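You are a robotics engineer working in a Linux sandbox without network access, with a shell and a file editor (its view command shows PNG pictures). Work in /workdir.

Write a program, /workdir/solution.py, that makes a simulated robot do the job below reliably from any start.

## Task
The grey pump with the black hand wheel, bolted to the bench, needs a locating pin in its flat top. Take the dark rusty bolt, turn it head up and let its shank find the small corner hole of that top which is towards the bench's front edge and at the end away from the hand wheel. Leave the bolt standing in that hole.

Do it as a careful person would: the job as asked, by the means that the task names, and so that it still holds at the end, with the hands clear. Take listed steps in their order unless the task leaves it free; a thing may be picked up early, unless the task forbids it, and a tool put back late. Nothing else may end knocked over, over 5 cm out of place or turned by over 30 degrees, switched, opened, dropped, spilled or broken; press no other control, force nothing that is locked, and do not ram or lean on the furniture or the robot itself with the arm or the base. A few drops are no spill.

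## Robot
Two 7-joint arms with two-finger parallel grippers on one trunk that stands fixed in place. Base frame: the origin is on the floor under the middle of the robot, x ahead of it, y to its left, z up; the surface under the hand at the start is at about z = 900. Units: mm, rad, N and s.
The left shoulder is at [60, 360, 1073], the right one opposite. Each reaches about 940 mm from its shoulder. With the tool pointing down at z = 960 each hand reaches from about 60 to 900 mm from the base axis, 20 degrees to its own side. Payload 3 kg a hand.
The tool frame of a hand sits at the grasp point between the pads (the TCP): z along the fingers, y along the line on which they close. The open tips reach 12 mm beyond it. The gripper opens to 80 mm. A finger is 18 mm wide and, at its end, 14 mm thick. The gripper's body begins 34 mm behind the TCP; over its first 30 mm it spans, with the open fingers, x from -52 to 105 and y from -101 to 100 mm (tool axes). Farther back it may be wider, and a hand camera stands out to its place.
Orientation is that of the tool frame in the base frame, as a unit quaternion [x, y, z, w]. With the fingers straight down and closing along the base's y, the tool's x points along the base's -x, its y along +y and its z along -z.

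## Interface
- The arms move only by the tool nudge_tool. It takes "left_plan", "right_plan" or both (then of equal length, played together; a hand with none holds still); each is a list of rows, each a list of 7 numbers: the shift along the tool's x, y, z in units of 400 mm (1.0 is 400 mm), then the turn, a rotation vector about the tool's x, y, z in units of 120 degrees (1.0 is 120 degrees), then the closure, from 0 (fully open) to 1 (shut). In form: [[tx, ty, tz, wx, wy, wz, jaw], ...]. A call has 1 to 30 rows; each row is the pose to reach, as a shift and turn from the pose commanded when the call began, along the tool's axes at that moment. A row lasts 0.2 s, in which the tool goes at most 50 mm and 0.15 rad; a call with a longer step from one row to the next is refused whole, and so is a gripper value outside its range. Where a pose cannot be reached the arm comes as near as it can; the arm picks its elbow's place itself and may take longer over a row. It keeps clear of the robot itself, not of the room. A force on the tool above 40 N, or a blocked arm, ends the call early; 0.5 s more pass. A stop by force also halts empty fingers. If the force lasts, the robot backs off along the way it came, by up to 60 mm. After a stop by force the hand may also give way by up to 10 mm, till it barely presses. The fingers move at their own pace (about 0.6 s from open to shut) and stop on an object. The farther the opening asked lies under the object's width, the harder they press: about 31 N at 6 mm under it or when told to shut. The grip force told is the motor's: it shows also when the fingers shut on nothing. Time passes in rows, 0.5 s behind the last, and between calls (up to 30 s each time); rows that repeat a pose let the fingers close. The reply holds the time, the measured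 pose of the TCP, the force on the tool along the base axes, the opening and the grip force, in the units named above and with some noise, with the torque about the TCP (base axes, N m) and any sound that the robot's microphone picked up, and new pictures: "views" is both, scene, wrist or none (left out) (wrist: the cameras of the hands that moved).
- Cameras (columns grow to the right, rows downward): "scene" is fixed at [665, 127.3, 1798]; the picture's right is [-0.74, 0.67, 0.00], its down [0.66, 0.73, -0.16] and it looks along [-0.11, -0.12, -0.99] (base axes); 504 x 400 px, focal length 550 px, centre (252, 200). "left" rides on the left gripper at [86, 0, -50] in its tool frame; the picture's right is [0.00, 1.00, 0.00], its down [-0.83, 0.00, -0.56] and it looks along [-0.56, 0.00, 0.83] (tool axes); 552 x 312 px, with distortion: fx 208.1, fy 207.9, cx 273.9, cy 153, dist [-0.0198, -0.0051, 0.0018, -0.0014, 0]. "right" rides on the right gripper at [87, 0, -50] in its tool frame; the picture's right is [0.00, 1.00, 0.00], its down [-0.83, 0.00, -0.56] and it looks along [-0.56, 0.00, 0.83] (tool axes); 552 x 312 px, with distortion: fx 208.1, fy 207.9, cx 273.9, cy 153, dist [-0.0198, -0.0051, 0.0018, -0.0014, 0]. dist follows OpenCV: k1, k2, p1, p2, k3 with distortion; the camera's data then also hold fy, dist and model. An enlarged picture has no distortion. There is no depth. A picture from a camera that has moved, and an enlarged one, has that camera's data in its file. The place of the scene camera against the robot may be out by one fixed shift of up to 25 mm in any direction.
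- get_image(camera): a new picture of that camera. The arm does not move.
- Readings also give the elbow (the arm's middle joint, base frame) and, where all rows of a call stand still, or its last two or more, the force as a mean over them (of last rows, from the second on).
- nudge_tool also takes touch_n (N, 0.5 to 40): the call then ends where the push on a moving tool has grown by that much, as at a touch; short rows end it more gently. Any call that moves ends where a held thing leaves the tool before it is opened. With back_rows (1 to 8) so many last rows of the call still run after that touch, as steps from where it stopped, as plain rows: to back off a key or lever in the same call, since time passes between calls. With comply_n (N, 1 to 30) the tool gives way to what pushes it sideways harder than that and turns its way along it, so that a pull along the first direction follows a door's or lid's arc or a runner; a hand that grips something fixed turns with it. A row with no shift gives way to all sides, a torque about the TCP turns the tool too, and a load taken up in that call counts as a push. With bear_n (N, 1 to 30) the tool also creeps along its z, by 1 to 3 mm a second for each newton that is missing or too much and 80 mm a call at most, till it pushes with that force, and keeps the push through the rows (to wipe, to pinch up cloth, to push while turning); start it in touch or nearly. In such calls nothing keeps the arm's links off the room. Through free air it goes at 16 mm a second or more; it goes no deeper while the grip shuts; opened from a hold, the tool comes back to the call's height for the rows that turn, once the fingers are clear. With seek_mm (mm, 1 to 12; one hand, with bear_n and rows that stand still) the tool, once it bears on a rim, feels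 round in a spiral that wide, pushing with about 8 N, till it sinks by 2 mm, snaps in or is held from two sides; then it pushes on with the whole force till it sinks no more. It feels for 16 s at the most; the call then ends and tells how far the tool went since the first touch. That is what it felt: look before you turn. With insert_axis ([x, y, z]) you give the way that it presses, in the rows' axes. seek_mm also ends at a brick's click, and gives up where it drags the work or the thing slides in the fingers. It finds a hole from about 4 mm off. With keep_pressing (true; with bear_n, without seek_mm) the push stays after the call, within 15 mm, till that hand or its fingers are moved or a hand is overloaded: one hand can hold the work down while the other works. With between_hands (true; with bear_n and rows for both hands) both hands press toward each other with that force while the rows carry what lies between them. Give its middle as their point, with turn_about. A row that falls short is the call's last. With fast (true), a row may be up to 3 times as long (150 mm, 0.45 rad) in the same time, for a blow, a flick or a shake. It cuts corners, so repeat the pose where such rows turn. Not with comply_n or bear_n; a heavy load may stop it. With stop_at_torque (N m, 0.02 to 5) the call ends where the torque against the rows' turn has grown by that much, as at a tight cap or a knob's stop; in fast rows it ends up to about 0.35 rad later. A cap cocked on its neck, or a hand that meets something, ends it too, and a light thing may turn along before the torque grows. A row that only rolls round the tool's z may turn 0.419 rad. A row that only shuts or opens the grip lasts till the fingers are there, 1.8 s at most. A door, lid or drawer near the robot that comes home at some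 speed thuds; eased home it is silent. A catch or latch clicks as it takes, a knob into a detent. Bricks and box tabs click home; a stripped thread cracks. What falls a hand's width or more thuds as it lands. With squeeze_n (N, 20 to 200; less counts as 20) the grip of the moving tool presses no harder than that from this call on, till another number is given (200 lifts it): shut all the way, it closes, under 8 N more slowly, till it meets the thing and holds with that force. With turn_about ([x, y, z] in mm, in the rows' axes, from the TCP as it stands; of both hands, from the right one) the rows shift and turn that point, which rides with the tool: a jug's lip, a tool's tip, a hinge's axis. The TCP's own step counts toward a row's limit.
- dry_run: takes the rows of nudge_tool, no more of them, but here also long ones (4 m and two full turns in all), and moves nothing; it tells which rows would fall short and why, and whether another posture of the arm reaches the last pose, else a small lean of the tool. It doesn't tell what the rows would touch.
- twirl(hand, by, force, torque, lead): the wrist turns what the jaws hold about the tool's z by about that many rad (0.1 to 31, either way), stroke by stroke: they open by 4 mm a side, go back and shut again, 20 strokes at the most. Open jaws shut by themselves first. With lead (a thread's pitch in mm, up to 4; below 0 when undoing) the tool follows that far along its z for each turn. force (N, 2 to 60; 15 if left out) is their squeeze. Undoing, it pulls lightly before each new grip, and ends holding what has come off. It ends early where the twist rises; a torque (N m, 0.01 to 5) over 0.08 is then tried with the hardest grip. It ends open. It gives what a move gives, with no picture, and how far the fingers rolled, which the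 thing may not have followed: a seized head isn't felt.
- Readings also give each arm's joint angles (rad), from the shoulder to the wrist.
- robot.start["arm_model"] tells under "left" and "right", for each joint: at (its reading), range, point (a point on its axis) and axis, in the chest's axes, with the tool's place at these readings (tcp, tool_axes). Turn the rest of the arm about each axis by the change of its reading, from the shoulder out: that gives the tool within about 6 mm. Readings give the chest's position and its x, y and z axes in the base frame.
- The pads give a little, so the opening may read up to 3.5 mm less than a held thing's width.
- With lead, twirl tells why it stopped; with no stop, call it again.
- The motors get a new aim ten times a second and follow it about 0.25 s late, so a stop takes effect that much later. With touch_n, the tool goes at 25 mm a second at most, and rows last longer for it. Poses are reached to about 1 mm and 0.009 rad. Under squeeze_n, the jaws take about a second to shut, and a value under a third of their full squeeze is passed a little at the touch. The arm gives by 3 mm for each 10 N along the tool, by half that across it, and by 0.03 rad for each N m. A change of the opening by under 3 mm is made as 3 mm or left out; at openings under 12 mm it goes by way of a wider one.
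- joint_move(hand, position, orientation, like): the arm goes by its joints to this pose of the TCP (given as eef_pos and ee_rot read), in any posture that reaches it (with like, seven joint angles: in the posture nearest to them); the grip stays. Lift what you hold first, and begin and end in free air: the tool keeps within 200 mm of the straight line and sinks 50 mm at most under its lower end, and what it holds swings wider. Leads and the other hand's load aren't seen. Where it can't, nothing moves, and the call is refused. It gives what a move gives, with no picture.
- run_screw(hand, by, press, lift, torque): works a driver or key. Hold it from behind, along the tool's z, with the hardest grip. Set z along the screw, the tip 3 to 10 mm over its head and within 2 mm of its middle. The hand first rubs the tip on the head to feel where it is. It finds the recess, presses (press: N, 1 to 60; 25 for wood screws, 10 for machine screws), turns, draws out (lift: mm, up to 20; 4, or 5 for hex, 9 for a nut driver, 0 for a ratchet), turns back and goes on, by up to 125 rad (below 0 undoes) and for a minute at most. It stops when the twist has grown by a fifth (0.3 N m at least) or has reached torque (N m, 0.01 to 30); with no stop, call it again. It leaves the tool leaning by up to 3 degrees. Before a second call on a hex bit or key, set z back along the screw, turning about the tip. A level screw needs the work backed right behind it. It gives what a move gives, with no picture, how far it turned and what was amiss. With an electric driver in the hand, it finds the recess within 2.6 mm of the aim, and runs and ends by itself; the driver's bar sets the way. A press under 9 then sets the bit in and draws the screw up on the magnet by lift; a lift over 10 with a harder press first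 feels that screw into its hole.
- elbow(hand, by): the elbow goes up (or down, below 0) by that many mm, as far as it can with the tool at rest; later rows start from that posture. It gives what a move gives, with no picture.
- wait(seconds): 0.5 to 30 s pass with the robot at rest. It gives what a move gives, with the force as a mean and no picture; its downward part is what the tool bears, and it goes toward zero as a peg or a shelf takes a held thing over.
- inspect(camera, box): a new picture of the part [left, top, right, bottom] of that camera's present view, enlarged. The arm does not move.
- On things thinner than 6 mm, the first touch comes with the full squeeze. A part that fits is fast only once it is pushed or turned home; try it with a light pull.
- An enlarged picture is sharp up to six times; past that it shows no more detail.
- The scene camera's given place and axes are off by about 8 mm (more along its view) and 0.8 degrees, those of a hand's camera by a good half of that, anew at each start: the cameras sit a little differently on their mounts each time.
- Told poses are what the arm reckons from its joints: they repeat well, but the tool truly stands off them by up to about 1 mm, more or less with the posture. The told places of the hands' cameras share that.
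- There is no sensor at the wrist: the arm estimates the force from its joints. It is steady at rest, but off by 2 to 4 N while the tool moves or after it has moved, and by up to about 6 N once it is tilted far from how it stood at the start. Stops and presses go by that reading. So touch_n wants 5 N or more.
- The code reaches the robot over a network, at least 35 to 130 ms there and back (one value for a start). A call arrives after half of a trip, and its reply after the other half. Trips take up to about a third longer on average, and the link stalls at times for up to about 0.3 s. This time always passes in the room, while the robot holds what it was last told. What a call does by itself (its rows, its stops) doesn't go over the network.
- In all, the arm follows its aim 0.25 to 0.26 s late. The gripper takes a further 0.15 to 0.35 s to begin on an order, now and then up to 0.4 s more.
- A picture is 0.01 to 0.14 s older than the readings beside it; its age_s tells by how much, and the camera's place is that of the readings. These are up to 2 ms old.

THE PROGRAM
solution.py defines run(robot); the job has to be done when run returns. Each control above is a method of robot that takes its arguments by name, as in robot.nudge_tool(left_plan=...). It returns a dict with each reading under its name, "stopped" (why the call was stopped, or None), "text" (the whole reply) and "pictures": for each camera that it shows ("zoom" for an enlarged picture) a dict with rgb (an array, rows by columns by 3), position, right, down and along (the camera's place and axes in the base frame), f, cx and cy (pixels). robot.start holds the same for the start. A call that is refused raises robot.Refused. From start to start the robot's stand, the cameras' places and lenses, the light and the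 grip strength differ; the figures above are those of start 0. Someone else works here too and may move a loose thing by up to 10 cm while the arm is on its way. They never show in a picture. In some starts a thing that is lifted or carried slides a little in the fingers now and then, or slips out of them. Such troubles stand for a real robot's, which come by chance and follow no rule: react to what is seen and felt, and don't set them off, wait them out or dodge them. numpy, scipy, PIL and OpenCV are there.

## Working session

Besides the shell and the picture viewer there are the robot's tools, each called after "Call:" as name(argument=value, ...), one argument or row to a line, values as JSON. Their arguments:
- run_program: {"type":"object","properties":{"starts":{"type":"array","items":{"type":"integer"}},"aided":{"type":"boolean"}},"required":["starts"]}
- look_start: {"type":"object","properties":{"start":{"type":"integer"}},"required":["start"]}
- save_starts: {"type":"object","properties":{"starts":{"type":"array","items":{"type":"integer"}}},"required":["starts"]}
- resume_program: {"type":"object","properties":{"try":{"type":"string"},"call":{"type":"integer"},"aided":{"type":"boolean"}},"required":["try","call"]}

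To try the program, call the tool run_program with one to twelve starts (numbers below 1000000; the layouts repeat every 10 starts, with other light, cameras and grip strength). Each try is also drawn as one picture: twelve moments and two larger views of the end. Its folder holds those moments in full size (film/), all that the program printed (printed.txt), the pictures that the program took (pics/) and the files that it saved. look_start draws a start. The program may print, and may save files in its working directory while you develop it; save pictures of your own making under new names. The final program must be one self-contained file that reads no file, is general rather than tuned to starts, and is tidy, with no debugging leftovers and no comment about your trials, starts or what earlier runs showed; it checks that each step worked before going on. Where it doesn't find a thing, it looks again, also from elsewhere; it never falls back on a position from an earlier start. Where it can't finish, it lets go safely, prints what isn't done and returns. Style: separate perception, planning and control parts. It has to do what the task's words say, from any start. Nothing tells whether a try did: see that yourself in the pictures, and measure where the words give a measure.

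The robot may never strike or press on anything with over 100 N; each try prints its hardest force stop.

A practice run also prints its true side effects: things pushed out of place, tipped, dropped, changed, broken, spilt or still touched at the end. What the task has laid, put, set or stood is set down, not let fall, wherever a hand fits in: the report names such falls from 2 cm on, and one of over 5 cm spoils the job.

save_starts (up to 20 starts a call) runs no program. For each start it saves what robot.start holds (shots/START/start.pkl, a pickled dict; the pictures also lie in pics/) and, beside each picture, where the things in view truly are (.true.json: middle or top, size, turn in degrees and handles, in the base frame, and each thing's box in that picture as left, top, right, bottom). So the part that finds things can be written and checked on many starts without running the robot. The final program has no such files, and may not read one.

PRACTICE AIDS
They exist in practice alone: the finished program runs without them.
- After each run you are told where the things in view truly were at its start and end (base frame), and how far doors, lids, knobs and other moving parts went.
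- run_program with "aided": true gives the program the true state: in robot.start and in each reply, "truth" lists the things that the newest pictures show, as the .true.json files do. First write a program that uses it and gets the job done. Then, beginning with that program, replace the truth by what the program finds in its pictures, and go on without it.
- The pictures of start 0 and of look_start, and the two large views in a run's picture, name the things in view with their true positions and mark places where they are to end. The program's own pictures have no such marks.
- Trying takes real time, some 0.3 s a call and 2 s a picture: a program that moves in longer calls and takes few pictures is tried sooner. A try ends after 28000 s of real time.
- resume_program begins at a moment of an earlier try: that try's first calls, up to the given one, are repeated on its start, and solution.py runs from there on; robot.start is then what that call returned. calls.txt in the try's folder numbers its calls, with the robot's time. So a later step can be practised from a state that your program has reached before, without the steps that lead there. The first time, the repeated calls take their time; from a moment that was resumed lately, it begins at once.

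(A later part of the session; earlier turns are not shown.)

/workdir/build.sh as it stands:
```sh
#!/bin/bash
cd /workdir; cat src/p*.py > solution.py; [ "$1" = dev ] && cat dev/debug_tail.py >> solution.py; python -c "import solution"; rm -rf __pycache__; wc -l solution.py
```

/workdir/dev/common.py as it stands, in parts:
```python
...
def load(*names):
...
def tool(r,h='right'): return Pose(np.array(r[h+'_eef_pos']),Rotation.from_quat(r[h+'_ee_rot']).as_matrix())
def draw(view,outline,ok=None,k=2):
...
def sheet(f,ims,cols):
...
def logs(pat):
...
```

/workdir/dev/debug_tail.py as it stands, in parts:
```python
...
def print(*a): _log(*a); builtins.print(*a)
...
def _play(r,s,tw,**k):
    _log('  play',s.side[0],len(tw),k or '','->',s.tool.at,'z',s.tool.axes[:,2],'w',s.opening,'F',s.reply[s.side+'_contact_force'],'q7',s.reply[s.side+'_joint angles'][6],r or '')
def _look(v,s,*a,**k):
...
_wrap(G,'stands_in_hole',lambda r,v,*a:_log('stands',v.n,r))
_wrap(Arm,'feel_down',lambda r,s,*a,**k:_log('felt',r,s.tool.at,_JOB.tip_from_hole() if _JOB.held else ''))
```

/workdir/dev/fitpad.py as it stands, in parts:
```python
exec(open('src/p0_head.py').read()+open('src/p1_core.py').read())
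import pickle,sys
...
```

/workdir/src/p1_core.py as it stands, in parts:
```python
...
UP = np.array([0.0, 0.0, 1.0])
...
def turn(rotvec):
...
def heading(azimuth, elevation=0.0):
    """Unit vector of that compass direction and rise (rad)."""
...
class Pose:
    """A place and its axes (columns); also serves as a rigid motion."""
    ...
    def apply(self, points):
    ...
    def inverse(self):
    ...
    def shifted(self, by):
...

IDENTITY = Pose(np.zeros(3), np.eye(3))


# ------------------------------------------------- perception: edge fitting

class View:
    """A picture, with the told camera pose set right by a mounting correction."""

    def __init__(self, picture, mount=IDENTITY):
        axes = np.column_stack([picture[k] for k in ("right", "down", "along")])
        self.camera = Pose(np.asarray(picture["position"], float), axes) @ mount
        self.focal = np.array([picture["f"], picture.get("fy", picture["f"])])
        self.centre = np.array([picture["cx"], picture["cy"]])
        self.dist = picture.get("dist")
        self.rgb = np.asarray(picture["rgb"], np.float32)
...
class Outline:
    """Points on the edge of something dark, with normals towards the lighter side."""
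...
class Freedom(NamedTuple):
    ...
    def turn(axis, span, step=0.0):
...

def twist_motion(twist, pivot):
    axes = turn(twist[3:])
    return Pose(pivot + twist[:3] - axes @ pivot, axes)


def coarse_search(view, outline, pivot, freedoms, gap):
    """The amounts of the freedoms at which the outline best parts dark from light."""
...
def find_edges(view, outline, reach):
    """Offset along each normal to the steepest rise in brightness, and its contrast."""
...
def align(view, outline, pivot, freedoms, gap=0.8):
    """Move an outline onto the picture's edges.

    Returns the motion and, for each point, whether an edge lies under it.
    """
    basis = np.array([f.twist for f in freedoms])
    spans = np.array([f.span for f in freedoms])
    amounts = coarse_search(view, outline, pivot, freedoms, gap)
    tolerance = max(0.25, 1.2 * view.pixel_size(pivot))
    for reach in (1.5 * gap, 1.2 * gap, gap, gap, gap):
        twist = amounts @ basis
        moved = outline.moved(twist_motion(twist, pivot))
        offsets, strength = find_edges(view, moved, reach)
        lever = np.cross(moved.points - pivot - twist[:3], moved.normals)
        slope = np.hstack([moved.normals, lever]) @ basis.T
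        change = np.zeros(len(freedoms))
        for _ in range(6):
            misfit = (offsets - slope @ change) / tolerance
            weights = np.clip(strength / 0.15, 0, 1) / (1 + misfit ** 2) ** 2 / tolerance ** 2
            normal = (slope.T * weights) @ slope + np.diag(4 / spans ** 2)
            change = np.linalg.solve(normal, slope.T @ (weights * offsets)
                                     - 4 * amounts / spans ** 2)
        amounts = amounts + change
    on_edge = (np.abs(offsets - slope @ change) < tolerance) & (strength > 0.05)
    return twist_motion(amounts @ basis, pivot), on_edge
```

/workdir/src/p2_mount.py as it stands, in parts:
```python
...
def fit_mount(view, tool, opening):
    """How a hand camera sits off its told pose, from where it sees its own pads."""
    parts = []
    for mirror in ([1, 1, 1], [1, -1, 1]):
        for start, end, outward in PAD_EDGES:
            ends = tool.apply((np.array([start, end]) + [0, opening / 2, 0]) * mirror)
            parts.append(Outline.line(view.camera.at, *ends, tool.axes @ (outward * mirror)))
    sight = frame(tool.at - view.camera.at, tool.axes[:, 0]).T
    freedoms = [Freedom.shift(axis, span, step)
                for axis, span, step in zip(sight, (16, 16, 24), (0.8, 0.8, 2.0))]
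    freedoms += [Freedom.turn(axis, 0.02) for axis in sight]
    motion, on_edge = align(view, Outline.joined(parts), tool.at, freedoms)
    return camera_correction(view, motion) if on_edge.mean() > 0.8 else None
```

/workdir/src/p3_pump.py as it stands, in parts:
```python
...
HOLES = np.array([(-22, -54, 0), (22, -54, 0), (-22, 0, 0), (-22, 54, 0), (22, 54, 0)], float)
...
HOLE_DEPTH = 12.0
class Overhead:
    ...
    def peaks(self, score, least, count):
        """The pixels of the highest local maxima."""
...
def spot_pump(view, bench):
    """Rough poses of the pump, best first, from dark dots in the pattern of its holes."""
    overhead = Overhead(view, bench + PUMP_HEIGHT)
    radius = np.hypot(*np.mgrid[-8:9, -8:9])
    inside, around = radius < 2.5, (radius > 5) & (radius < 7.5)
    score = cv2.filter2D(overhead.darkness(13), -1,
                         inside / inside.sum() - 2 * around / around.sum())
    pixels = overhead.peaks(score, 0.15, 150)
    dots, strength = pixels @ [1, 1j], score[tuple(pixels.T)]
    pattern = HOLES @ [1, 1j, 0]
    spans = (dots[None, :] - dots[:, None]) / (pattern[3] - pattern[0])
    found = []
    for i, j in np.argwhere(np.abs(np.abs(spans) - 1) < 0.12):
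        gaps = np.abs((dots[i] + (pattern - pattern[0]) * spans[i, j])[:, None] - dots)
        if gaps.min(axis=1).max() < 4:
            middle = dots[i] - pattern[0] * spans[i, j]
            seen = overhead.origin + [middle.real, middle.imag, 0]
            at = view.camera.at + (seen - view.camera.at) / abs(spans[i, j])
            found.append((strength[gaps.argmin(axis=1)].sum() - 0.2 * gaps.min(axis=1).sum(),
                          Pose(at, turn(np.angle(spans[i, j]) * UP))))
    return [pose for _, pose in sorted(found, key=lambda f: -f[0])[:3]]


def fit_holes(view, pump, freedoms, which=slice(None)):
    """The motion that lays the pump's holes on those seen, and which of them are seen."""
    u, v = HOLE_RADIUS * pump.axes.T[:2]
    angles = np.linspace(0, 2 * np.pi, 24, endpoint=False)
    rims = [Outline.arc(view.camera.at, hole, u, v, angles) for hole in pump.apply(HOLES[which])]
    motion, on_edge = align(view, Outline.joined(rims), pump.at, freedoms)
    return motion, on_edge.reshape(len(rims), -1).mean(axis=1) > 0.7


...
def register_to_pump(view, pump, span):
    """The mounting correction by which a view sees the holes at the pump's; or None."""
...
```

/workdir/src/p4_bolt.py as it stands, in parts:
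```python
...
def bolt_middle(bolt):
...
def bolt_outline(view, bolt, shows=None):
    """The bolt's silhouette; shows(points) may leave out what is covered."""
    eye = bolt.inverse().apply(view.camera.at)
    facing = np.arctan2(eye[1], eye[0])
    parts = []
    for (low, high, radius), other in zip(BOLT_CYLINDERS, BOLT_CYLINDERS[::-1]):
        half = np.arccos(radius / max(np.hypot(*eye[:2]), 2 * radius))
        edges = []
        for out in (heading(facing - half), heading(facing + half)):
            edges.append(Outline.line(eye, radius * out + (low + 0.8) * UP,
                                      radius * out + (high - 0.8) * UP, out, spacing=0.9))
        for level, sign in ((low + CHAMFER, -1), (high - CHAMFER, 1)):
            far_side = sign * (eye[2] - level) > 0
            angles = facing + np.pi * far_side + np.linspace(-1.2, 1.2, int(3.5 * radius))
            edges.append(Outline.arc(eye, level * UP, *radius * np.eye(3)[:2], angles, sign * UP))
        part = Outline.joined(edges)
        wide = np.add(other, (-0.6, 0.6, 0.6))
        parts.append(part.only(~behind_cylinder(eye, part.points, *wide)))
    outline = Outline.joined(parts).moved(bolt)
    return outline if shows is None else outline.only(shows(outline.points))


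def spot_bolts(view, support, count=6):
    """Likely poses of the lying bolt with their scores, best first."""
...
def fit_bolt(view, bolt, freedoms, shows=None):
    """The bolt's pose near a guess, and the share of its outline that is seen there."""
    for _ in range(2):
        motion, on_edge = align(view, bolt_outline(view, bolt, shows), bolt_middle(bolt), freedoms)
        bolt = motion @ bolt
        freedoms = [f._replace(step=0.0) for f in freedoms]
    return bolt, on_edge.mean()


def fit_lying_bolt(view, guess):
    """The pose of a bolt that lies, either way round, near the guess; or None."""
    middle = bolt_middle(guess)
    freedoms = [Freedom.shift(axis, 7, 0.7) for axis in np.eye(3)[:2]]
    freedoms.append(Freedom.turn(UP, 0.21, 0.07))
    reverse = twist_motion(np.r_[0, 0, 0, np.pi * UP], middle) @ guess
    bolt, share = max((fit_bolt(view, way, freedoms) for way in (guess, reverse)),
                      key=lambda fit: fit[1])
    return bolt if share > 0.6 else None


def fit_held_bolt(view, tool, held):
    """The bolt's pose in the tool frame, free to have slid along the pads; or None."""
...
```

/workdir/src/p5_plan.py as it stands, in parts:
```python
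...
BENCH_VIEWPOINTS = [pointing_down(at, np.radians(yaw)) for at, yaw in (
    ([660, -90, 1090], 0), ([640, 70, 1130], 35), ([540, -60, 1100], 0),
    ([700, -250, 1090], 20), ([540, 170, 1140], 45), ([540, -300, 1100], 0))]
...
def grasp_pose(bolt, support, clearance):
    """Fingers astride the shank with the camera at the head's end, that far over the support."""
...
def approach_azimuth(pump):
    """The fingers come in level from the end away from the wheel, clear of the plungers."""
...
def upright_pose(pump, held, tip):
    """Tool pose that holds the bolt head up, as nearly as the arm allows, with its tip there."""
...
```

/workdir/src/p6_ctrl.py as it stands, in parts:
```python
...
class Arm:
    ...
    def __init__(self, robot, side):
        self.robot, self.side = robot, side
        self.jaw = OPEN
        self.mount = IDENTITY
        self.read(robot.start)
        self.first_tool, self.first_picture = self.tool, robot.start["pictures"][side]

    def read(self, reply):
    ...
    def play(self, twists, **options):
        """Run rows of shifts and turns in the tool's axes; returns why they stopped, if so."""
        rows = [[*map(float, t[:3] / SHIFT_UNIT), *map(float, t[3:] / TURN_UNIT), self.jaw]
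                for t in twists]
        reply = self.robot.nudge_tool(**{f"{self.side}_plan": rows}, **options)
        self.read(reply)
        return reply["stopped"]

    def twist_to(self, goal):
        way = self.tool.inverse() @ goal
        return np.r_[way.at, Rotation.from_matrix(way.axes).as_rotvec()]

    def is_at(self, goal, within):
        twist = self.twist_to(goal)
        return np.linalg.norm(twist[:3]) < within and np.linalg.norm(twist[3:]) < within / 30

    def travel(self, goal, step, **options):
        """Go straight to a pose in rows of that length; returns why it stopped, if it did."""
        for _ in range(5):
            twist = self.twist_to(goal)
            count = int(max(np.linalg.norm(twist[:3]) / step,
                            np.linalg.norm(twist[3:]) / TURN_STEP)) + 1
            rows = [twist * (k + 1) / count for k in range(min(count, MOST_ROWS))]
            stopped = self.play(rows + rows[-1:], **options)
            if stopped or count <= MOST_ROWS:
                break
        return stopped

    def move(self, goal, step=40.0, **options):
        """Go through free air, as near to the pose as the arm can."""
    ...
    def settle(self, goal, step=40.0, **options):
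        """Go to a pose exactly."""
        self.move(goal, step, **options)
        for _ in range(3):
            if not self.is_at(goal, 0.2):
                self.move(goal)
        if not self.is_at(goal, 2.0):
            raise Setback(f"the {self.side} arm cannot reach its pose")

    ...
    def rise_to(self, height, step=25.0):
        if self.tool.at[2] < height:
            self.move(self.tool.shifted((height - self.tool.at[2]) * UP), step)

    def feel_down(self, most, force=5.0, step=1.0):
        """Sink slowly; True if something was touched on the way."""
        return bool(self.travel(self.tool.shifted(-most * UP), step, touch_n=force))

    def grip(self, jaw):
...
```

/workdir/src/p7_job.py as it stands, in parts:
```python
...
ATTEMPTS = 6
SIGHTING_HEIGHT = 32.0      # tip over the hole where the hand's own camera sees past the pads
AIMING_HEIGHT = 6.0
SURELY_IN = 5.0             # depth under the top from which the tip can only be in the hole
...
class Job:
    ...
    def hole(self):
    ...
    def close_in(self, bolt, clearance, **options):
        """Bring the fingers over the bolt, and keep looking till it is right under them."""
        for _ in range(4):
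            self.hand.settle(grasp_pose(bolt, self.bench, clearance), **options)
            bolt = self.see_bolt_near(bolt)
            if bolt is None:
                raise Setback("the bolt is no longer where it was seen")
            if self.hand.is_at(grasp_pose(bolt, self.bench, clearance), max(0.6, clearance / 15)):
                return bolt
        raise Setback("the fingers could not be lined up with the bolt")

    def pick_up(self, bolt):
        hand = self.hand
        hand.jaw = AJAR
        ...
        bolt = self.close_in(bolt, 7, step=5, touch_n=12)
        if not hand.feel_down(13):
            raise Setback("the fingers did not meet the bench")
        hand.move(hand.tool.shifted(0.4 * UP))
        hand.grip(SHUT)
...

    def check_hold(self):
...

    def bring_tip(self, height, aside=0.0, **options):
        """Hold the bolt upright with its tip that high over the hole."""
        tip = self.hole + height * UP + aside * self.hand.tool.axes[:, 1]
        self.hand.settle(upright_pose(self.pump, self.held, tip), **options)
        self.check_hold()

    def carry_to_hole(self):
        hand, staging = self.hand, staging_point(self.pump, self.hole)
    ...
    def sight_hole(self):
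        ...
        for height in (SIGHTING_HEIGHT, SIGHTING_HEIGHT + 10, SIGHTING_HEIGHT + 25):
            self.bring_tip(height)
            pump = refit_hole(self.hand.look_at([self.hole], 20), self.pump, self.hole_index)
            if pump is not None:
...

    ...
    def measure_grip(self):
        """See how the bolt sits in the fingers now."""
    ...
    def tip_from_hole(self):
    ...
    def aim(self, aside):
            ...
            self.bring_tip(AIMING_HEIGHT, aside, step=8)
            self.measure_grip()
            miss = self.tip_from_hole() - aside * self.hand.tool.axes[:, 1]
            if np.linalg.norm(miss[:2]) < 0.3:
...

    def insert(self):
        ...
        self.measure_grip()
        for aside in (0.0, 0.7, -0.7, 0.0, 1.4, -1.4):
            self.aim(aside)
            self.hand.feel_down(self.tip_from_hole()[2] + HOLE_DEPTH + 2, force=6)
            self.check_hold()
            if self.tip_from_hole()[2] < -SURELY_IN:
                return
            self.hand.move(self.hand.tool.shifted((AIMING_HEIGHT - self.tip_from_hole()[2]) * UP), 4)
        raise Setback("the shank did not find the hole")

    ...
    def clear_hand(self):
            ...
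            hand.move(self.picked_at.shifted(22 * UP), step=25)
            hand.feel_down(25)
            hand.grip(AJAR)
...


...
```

```bash
cd /workdir; cat runs/008*/out.txt
```

```text
 [0 0 0] err [ 0.   0.  -0.1] [0. 0. 0.] [0. 0. 0. 0. 0. 0. 0.]
 [0 0 0] err [ 0.   0.  -0.1] [0. 0. 0.] [0. 0. 0. 0. 0. 0. 0.]
 [0.2 0.  0. ] err [-0.2  0.  -0.1] [0. 0. 0.] [0. 0. 0. 0. 0. 0. 0.]
 [0.2 0.  0. ] err [-0.4  0.  -0.1] [0. 0. 0.] [0. 0. 0. 0. 0. 0. 0.]
 [0.2 0.  0. ] err [-0.6 -0.1 -0.1] [0. 0. 0.] [0. 0. 0. 0. 0. 0. 0.]
 [0.2 0.  0. ] err [ 0.2  0.1 -0.3] [0. 0. 0.] [ 2.  1. -2. -6. -1.  0.  1.]
 [0.2 0.  0. ] err [ 0.1  0.1 -0.2] [0. 0. 0.] [ 2.  1. -2. -6. -3.  0.  1.]
 [-0.2  0.   0. ] err [ 0.3  0.1 -0.2] [-0. -0. -2.] [ 2.  1. -2. -6. -3.  0.  1.]
 [-0.2  0.   0. ] err [ 0.5  0.1 -0.2] [-0. -0. -2.] [ 2.  1. -2. -6. -3.  0.  1.]
 [-0.2  0.   0. ] err [-0.6  0.   0. ] [ 1. -1.  1.] [0. 0. 0. 0. 0. 0. 0.]
 [-0.2  0.   0. ] err [-0.4  0.  -0.2] [-0. -0. -2.] [0. 0. 0. 0. 0. 0. 0.]
 [-0.2  0.   0. ] err [-0.2  0.1 -0.1] [0. 0. 0.] [0. 0. 0. 0. 0. 0. 0.]
 [0.  0.3 0. ] err [-0.2 -0.3 -0.1] [0. 0. 0.] [0. 0. 0. 0. 0. 0. 0.]
 [0.  0.3 0. ] err [-0.2  0.5 -0.3] [0. 0. 0.] [ 2.  1.  0. -4.  0. -2.  0.]
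 [0.  0.3 0. ] err [-0.1  0.1 -0.2] [0. 0. 0.] [ 2.  1.  0. -4.  0. -2.  0.]
 [0.  0.3 0. ] err [-0.1 -0.1 -0.2] [0. 0. 0.] [ 2.  1.  0. -4.  0. -2.  0.]
 [ 0.  -0.3  0. ] err [-0.1  0.1 -0.2] [0. 0. 0.] [ 2.  1.  0. -4.  0. -2.  0.]
 [ 0.  -0.3  0. ] err [-0.1  0.4 -0.2] [0. 0. 0.] [ 2.  1.  0. -4.  0. -2.  0.]
 [ 0.  -0.3  0. ] err [-0.1  0.7 -0.2] [0. 0. 0.] [ 2.  1.  0. -4.  0. -2.  0.]
 [ 0.  -0.3  0. ] err [ 0.1  0.  -0.1] [0. 0. 0.] [0. 0. 0. 0. 0. 0. 0.]
 [ 0  0 -3] err [-0.1  0.  -0.3] [ 1. -1.  1.] [ 0.  5.  0.  0.  0.  0. -6.]
 [ 0  0 -3] err [-0.1 -0.1  0.1] [0. 0. 0.] [ 0.  8.  0. -2.  2.  0. -9.]
 [ 0  0 -3] err [ 0.  -0.1  0. ] [ 1. -1.  1.] [  0.  14.   0.  -2.   2.   2. -14.]
 [0 0 3] err [ 0.2 -0.1 -0.4] [ 1. -1.  1.] [  0.  10.   0.  -2.   0.   0. -11.]
 [0 0 3] err [ 0.1  0.1 -0.1] [ 1. -1.  1.] [ 0.  5.  1. -2.  0.  0. -6.]
 [0 0 3] err [0.1 0.  0. ] [ 1. -1.  1.] [ 0.  0.  1.  0. -1.  0.  0.]
 [ 0  0 -3] err [ 0.2 -0.1  0. ] [ 2. -0. -2.] [ 0.  5.  1. -2.  0.  0. -4.]
 [0 0 3] err [-0.1  0.  -0.1] [ 1. -1.  1.] [ 0.  0.  1.  0. -1.  0.  0.]
 [ 0  0 -3] err [ 0.1 -0.1  0. ] [0. 0. 0.] [ 0.  5.  1. -2. -1.  0. -6.]
 [0 0 3] err [ 0.3 -0.2 -0.2] [ 1. -1.  1.] [-1.  0.  1.  0. -1. -2.  0.]
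 [ 0  0 -3] err [-0.1  0.2  0.1] [ 1. -1.  1.] [-1.  5.  1. -2. -1.  0. -4.]
 [0 0 3] err [ 0.3 -0.1 -0.6] [ 1. -1.  1.] [-1.  1.  1.  0. -1. -2.  0.]
 [1 0 0] err [-0.3 -0.1 -0.3] [0. 0. 0.] [ 0.  1.  1. -4. -3.  0.  1.]
 [-1  0  0] err [ 0.  -0.3  0.1] [ 1. -1.  1.] [-1.  0.  3.  1. -1. -2.  0.]
 [1 0 0] err [-0.3  0.   0. ] [0. 0. 0.] [ 0.  1.  1. -4. -3.  0.  1.]
 [-1  0  0] err [ 0.  -0.2  0.1] [0. 0. 0.] [-1.  0.  3.  1. -1. -2.  0.]
hold [ 0  0 -3] err [-0.1 -0.2  0.1] [ 2. -0. -2.] [-1.  3.  3.  0. -1.  0. -6.]
hold [0 0 3] err [ 0.  -0.3 -0.7] [ 1. -1.  1.] [-1.  0.  3.  1. -1. -2. -2.]
hold [ 0  0 -3] err [ 0.  -0.2  0.2] [ 1. -1.  1.] [-1.  3.  3.  0. -1.  0. -6.]
hold [0 0 3] err [ 0.2 -0.2 -0.4] [ 1. -1.  1.] [-1.  0.  3.  0. -1. -2. -2.]
```

```bash
cd /workdir; cat >> dev/common.py <<'E'
def views(run):
    g=sys._getframe(1).f_globals; Pose,View,cv2,np=g['Pose'],g['View'],g['cv2'],g['np']
    out={}
    for e in pickle.load(open(run+'/views.pkl','rb')):
        A=e['camera'][1]
        v=View(dict(rgb=cv2.imread(run+'/v%03d.png'%e['n'])[...,::-1],position=e['camera'][0],right=A[:,0],down=A[:,1],along=A[:,2],f=e['focal'][0],fy=e['focal'][1],cx=e['centre'][0],cy=e['centre'][1],dist=e['dist']))
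        for k in('tool','held','pump'): setattr(v,k,e[k] and Pose(*e[k]))
        v.bench=e['bench']; v.opening=e['opening']; v.side=e['side']; v.n=e['n']; out[e['n']]=v
    return out
E
cat > dev/t3.py <<'E'
import sys,time; sys.path.insert(0,'dev')
from common import *
load('p0','p1','p2','p3','p4','p5')
V=views('runs/007_start13'); ims=[]
def show(v,o): off,st=find_edges(v,o,.8); ims.append(draw(v,o,(np.abs(off)<.25)&(st>.05),k=1.5))
e=Outline(np.zeros((1,3)),np.ones((1,3)))
ims+=[draw(V[2],e,k=1.5),draw(V[18],e,k=1.5)]
v=V[6]; b=fit_lying_bolt(v,spot_bolts(V[5],v.bench)[0][1]); show(v,bolt_outline(v,b))
for n in (20,21):
    v=V[n]; v.camera=v.camera@register_to_pump(v,v.pump,2); h=fit_held_bolt(v,v.tool,v.held); show(v,bolt_outline(v,v.tool@h)); print(v.held.at,h.at)
ims.append(draw(V[22],e,k=1.5))
sheet('dev/t1.png',ims,2)
E
python dev/t3.py
```

```text
[-23.55  -0.    10.04] [-25.35   0.     8.7 ]
[-25.35   0.     8.7 ] [-23.75   0.     8.35]
```

View /workdir/dev/t1.png

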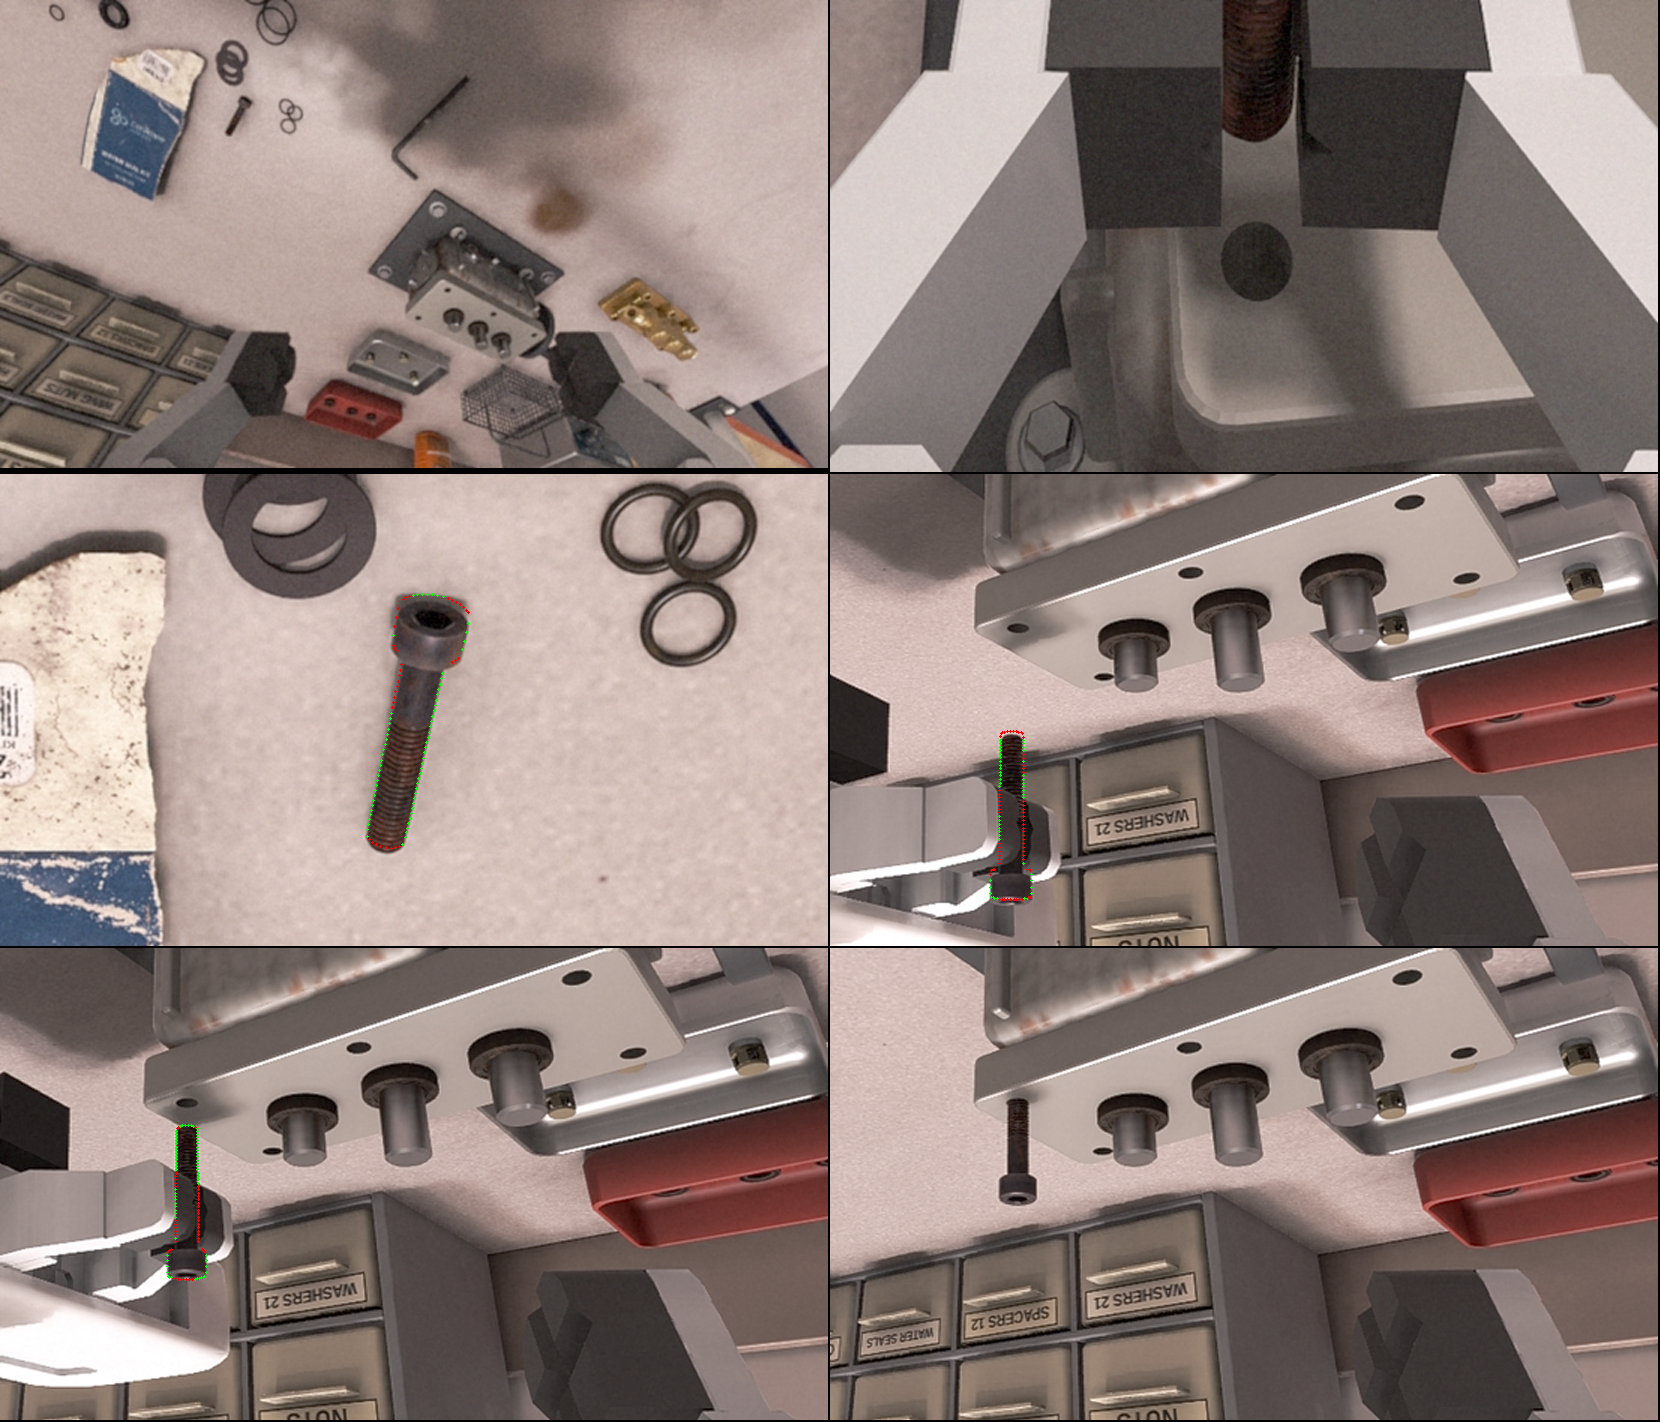

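```bash
cd /workdir; python - <<'E'
def sub(f,*pairs):
    s=open(f).read()
    for a,b in pairs:
        assert a in s,(f,a)
        s=s.replace(a,b)
    open(f,'w').write(s)
sub('src/p1_core.py',
('''    Returns the motion and, for each point, whether an edge lies under it.
''','''    Returns the motion and each point's distance from an edge (infinite where none is).
'''),
('''    on_edge = (np.abs(offsets - slope @ change) < tolerance) & (strength > 0.05)
    return twist_motion(amounts @ basis, pivot), on_edge
''','''    distances = np.where(strength > 0.05, np.abs(offsets - slope @ change), np.inf)
    return twist_motion(amounts @ basis, pivot), distances
'''))
sub('src/p2_mount.py',('motion, on_edge = align','motion, distances = align'),('on_edge.mean() > 0.8','np.mean(distances < 0.25) > 0.8'))
s=open('src/p3_pump.py').read()
a=s.index('    pixels = overhead.peaks(score'); b=s.index('def fit_holes')
s=s[:a]+'''    dots = overhead.peaks(score, 0.1, 200) @ [1, 1j]
    nearby = cv2.dilate(np.clip(score, 0, 0.4), np.ones((5, 5), np.uint8))
    pattern = HOLES @ [1, 1j, 0]
    spans = (dots[None, :] - dots[:, None]) / (pattern[3] - pattern[0])
    found = []
    for i, j in np.argwhere(np.abs(np.abs(spans) - 1) < 0.12):
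        middle = dots[i] - pattern[0] * spans[i, j]
        holes = middle + pattern * spans[i, j]
        pixels = np.clip(np.rint([holes.real, holes.imag]).astype(int), 0, len(score) - 1)
        seen = overhead.origin + [middle.real, middle.imag, 0]
        at = view.camera.at + (seen - view.camera.at) / abs(spans[i, j])
        found.append((np.sqrt(nearby[tuple(pixels)]).mean(),
                      Pose(at, turn(np.angle(spans[i, j]) * UP))))
    return [pose for match, pose in sorted(found, key=lambda f: -f[0])[:3] if match > 0.35]


'''+s[b:]
s=s.replace('motion, on_edge = align','motion, distances = align').replace('on_edge.reshape(len(rims), -1).mean(axis=1) > 0.7','np.mean(distances.reshape(len(rims), -1) < 0.4, axis=1) > 0.7')
open('src/p3_pump.py','w').write(s)
sub('src/p4_bolt.py',('np.linspace(-1.2, 1.2, int(3.5 * radius))','np.linspace(-1.2, 1.2, 16)'),
('''        motion, on_edge = align(view, bolt_outline(view, bolt, shows), bolt_middle(bolt), freedoms)
''','''        outline = bolt_outline(view, bolt, shows)
        motion, distances = align(view, outline, bolt_middle(bolt), freedoms)
'''),('return bolt, on_edge.mean()','return bolt, np.mean(distances < 0.6)'),
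('return bolt if share > 0.6 else None','return bolt if share > 0.7 else None'))
sub('src/p5_plan.py',('([640, 70, 1130], 35)','([650, 110, 1130], 30)'))
sub('src/p6_ctrl.py',
('''        self.read(robot.start)
        self.first_tool''','''        self.read(robot.start)
        self.commanded = self.tool
        self.first_tool'''),
('''        self.read(reply)
        return reply["stopped"]

    def twist_to(self, goal):
        way = self.tool.inverse() @ goal
        return np.r_[way.at, Rotation.from_matrix(way.axes).as_rotvec()]

    def is_at(self, goal, within):
        twist = self.twist_to(goal)
''','''        self.read(reply)
        # Rows count from the commanded pose, about which the measured one scatters.
        self.commanded = self.commanded @ twist_motion(twists[-1])
        trust = 0.3 if self.is_at(self.commanded, 1.5) and not reply["stopped"] else 1.0
        self.commanded = self.commanded @ twist_motion(
            trust * twist_between(self.commanded, self.tool))
        return reply["stopped"]

    def is_at(self, goal, within):
        twist = twist_between(self.tool, goal)
'''),
('within / 30','within / 60'),
('twist = self.twist_to(goal)\n            count','twist = twist_between(self.commanded, goal)\n            count'),
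('''        for _ in range(3):
            if not self.is_at(goal, 0.2):
                self.move(goal)
        if not self.is_at(goal, 2.0):''','''        if not self.is_at(goal, 1.0):
            self.move(goal, step, **options)
        if not self.is_at(goal, 2.5):'''),
('''    def feel_down(self, most, force=5.0, step=1.0):
        """Sink slowly; True if something was touched on the way."""
        return bool(self.travel(self.tool.shifted(-most * UP), step, touch_n=force))
''','''    def feel_towards(self, goal, force=5.0):
        """Go slowly; True if something was touched on the way."""
        return bool(self.travel(goal, 1.0, touch_n=force))
'''),
('self.move(self.tool.shifted((height - self.tool.at[2]) * UP), step)','self.move(self.commanded.shifted((height - self.commanded.at[2]) * UP), step)'))
sub('src/p1_core.py',('''def twist_motion(twist, pivot):
    axes = turn(twist[3:])
    return Pose(pivot + twist[:3] - axes @ pivot, axes)


''',''),('''IDENTITY = Pose(np.zeros(3), np.eye(3))
''','''IDENTITY = Pose(np.zeros(3), np.eye(3))


def twist_motion(twist, pivot=IDENTITY.at):
    """The motion of a twist: a shift, and a rotation vector about the pivot."""
    axes = turn(twist[3:])
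    return Pose(pivot + twist[:3] - axes @ pivot, axes)


def twist_between(start, goal):
    """The twist, in the axes of the start, that leads to the goal."""
    way = start.inverse() @ goal
    return np.r_[way.at, Rotation.from_matrix(way.axes).as_rotvec()]
'''))
sub('src/p7_job.py',
('SIGHTING_HEIGHT = 32.0','SIGHTING_HEIGHT = 38.0'),('AIMING_HEIGHT = 6.0','AIMING_HEIGHT = 7.0'),
('''            if self.hand.is_at(grasp_pose(bolt, self.bench, clearance), max(0.6, clearance / 15)):''','''            if self.hand.is_at(grasp_pose(bolt, self.bench, clearance), 3.0):'''),
('hand.feel_down(13)','hand.feel_towards(grasp_pose(bolt, self.bench, -5))'),
('hand.move(hand.tool.shifted(0.4 * UP))','hand.move(hand.commanded.shifted(0.4 * UP))'),
('''        for _ in range(5):
            self.bring_tip(AIMING_HEIGHT, aside, step=8)
            self.measure_grip()
            miss = self.tip_from_hole() - aside * self.hand.tool.axes[:, 1]
            if np.linalg.norm(miss[:2]) < 0.3:
                return
''','''        for _ in range(5):
            self.bring_tip(AIMING_HEIGHT, aside, step=5, touch_n=12)
            before = self.held
            self.measure_grip()
            if np.linalg.norm(self.held.at - before.at) < 0.5:
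                return
'''),
('''        self.measure_grip()
        for aside''','''        for aside'''),
('''            self.hand.feel_down(self.tip_from_hole()[2] + HOLE_DEPTH + 2, force=6)
''','''            self.hand.feel_towards(self.tip_pose(-HOLE_DEPTH - 1, aside), force=6)
'''),
('''            self.hand.move(self.hand.tool.shifted((AIMING_HEIGHT - self.tip_from_hole()[2]) * UP), 4)
''','''            self.hand.rise_to(self.tip_pose(AIMING_HEIGHT).at[2], step=4)
'''),
('''    def bring_tip(self, height, aside=0.0, **options):
        """Hold the bolt upright with its tip that high over the hole."""
        tip = self.hole + height * UP + aside * self.hand.tool.axes[:, 1]
        self.hand.settle(upright_pose(self.pump, self.held, tip), **options)
''','''    def tip_pose(self, height, aside=0.0):
        """The hand's pose with the bolt upright and its tip that high over the hole."""
        across = np.cross(heading(approach_azimuth(self.pump)), UP)
        return upright_pose(self.pump, self.held, self.hole + height * UP + aside * across)

    def bring_tip(self, height, aside=0.0, **options):
        self.hand.settle(self.tip_pose(height, aside), **options)
'''),
('''            self.bring_tip(height)
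            pump''','''            self.bring_tip(height)
            pump'''),
('''        self.check_hold()
        self.bring_tip(SIGHTING_HEIGHT)
''','''        self.check_hold()
'''),
('hand.feel_down(25)','hand.feel_towards(self.picked_at.shifted(-3 * UP))'))
sub('dev/debug_tail.py',("'feel_down'","'feel_towards'"),("'z',s.tool.axes[:,2],","'e',s.tool.at-s.commanded.at,"))
E
./build.sh dev
cat > dev/t4.py <<'E'
import sys,time; sys.path.insert(0,'dev')
from common import *
load('p0','p1','p2','p3','p4','p5')
V=views('runs/007_start13')
for n in (2,3): print([g.apply(HOLES[0]) for g in spot_pump(V[n],900)])
for n,L in logs('runs/005_*'):
    e=L['cal']; m=fit_mount(View(e[1]),tool(e[2]),e[2]['right_grip_width'])
    print(n,[g.apply(HOLES[0]).round() for g in spot_pump(View(L['survey0'][1],m),900)],[g.apply(HOLES[0]).round() for g in spot_pump(View(L['lsurvey'][1]),900)])
E
python dev/t4.py | sed 's/array//g'
python dev/multi.py dev/t1.png 'shots/*/pics/000_scene.png' 5 0.6 10
```

```text
933 solution.py
[([717.33, 156.26, 980.18]), ([ 984.18, -179.15,  983.79]), ([1002., -181.,  982.])]
[([719.18, 155.43, 980.08]), ([761.57, 263.43, 980.08]), ([671.51, 410.08, 999.45])]
005_start1 [([767., 106., 982.]), ([816., 217., 973.]), ([814., 215., 980.])] [([766., 108., 986.]), ([810., 215., 986.]), ([822., 159., 988.])]
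005_start2 [([717., 105., 982.]), ([729., 178., 969.]), ([769., 125., 988.])] [([722.,  97., 978.]), ([765., 205., 980.]), ([754., 110., 972.])]
005_start3 [([949., -89., 993.]), ([ 987., -231.,  979.]), ([ 964., -197.,  988.])] [([714., 151., 982.]), ([745., 168., 980.]), ([692., 141., 999.])]
005_start4 [([ 767., -213.,  967.]), ([787., 152., 986.]), ([768., 108., 982.])] [([763., 102., 992.]), ([808., 209., 992.]), ([811., 190., 975.])]
005_start5 [([715., 103., 985.]), ([803., 144., 960.]), ([781., 111., 964.])] [([717., 107., 980.]), ([761., 215., 978.]), ([751., 120., 971.])]
005_start6 [([721., 212., 979.]), ([ 622., -169.,  977.]), ([712., 145., 988.])] [([717., 156., 978.]), ([ 624., -135.,  962.]), ([712., -20., 981.])]
005_start7 [([770., 107., 981.]), ([885., 253., 976.]), ([875., 211., 974.])] [([764.,  99., 990.]), ([811., 206., 988.]), ([746., 201., 980.])]
005_start8 [([719., 106., 981.]), ([761., 212., 982.]), ([789., 242., 973.])] [([720., 104., 976.]), ([765., 212., 976.]), ([688., 225., 999.])]
005_start9 [([780., 172., 976.]), ([ 623., -170.,  972.]), ([720.,  96., 984.])] [([721., 152., 990.]), ([746., 206., 960.]), ([765., 260., 988.])]
005_start10 [([ 971., -242.,  986.]), ([ 624., -170.,  975.]), ([ 957., -218.,  992.])] [([719., 158., 986.]), ([761., 266., 986.]), ([660.,   3., 982.])]
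005_start11 [([767., 104., 982.]), ([672., 111., 996.]), ([676., 130., 992.])] [([768., 101., 978.]), ([812., 209., 978.]), ([702., 235., 966.])]
005_start12 [([718., 106., 982.]), ([757., 209., 985.]), ([717., 105., 983.])] [([708., 108., 988.]), ([752., 216., 988.]), ([ 699.,  215., 1000.])]
```

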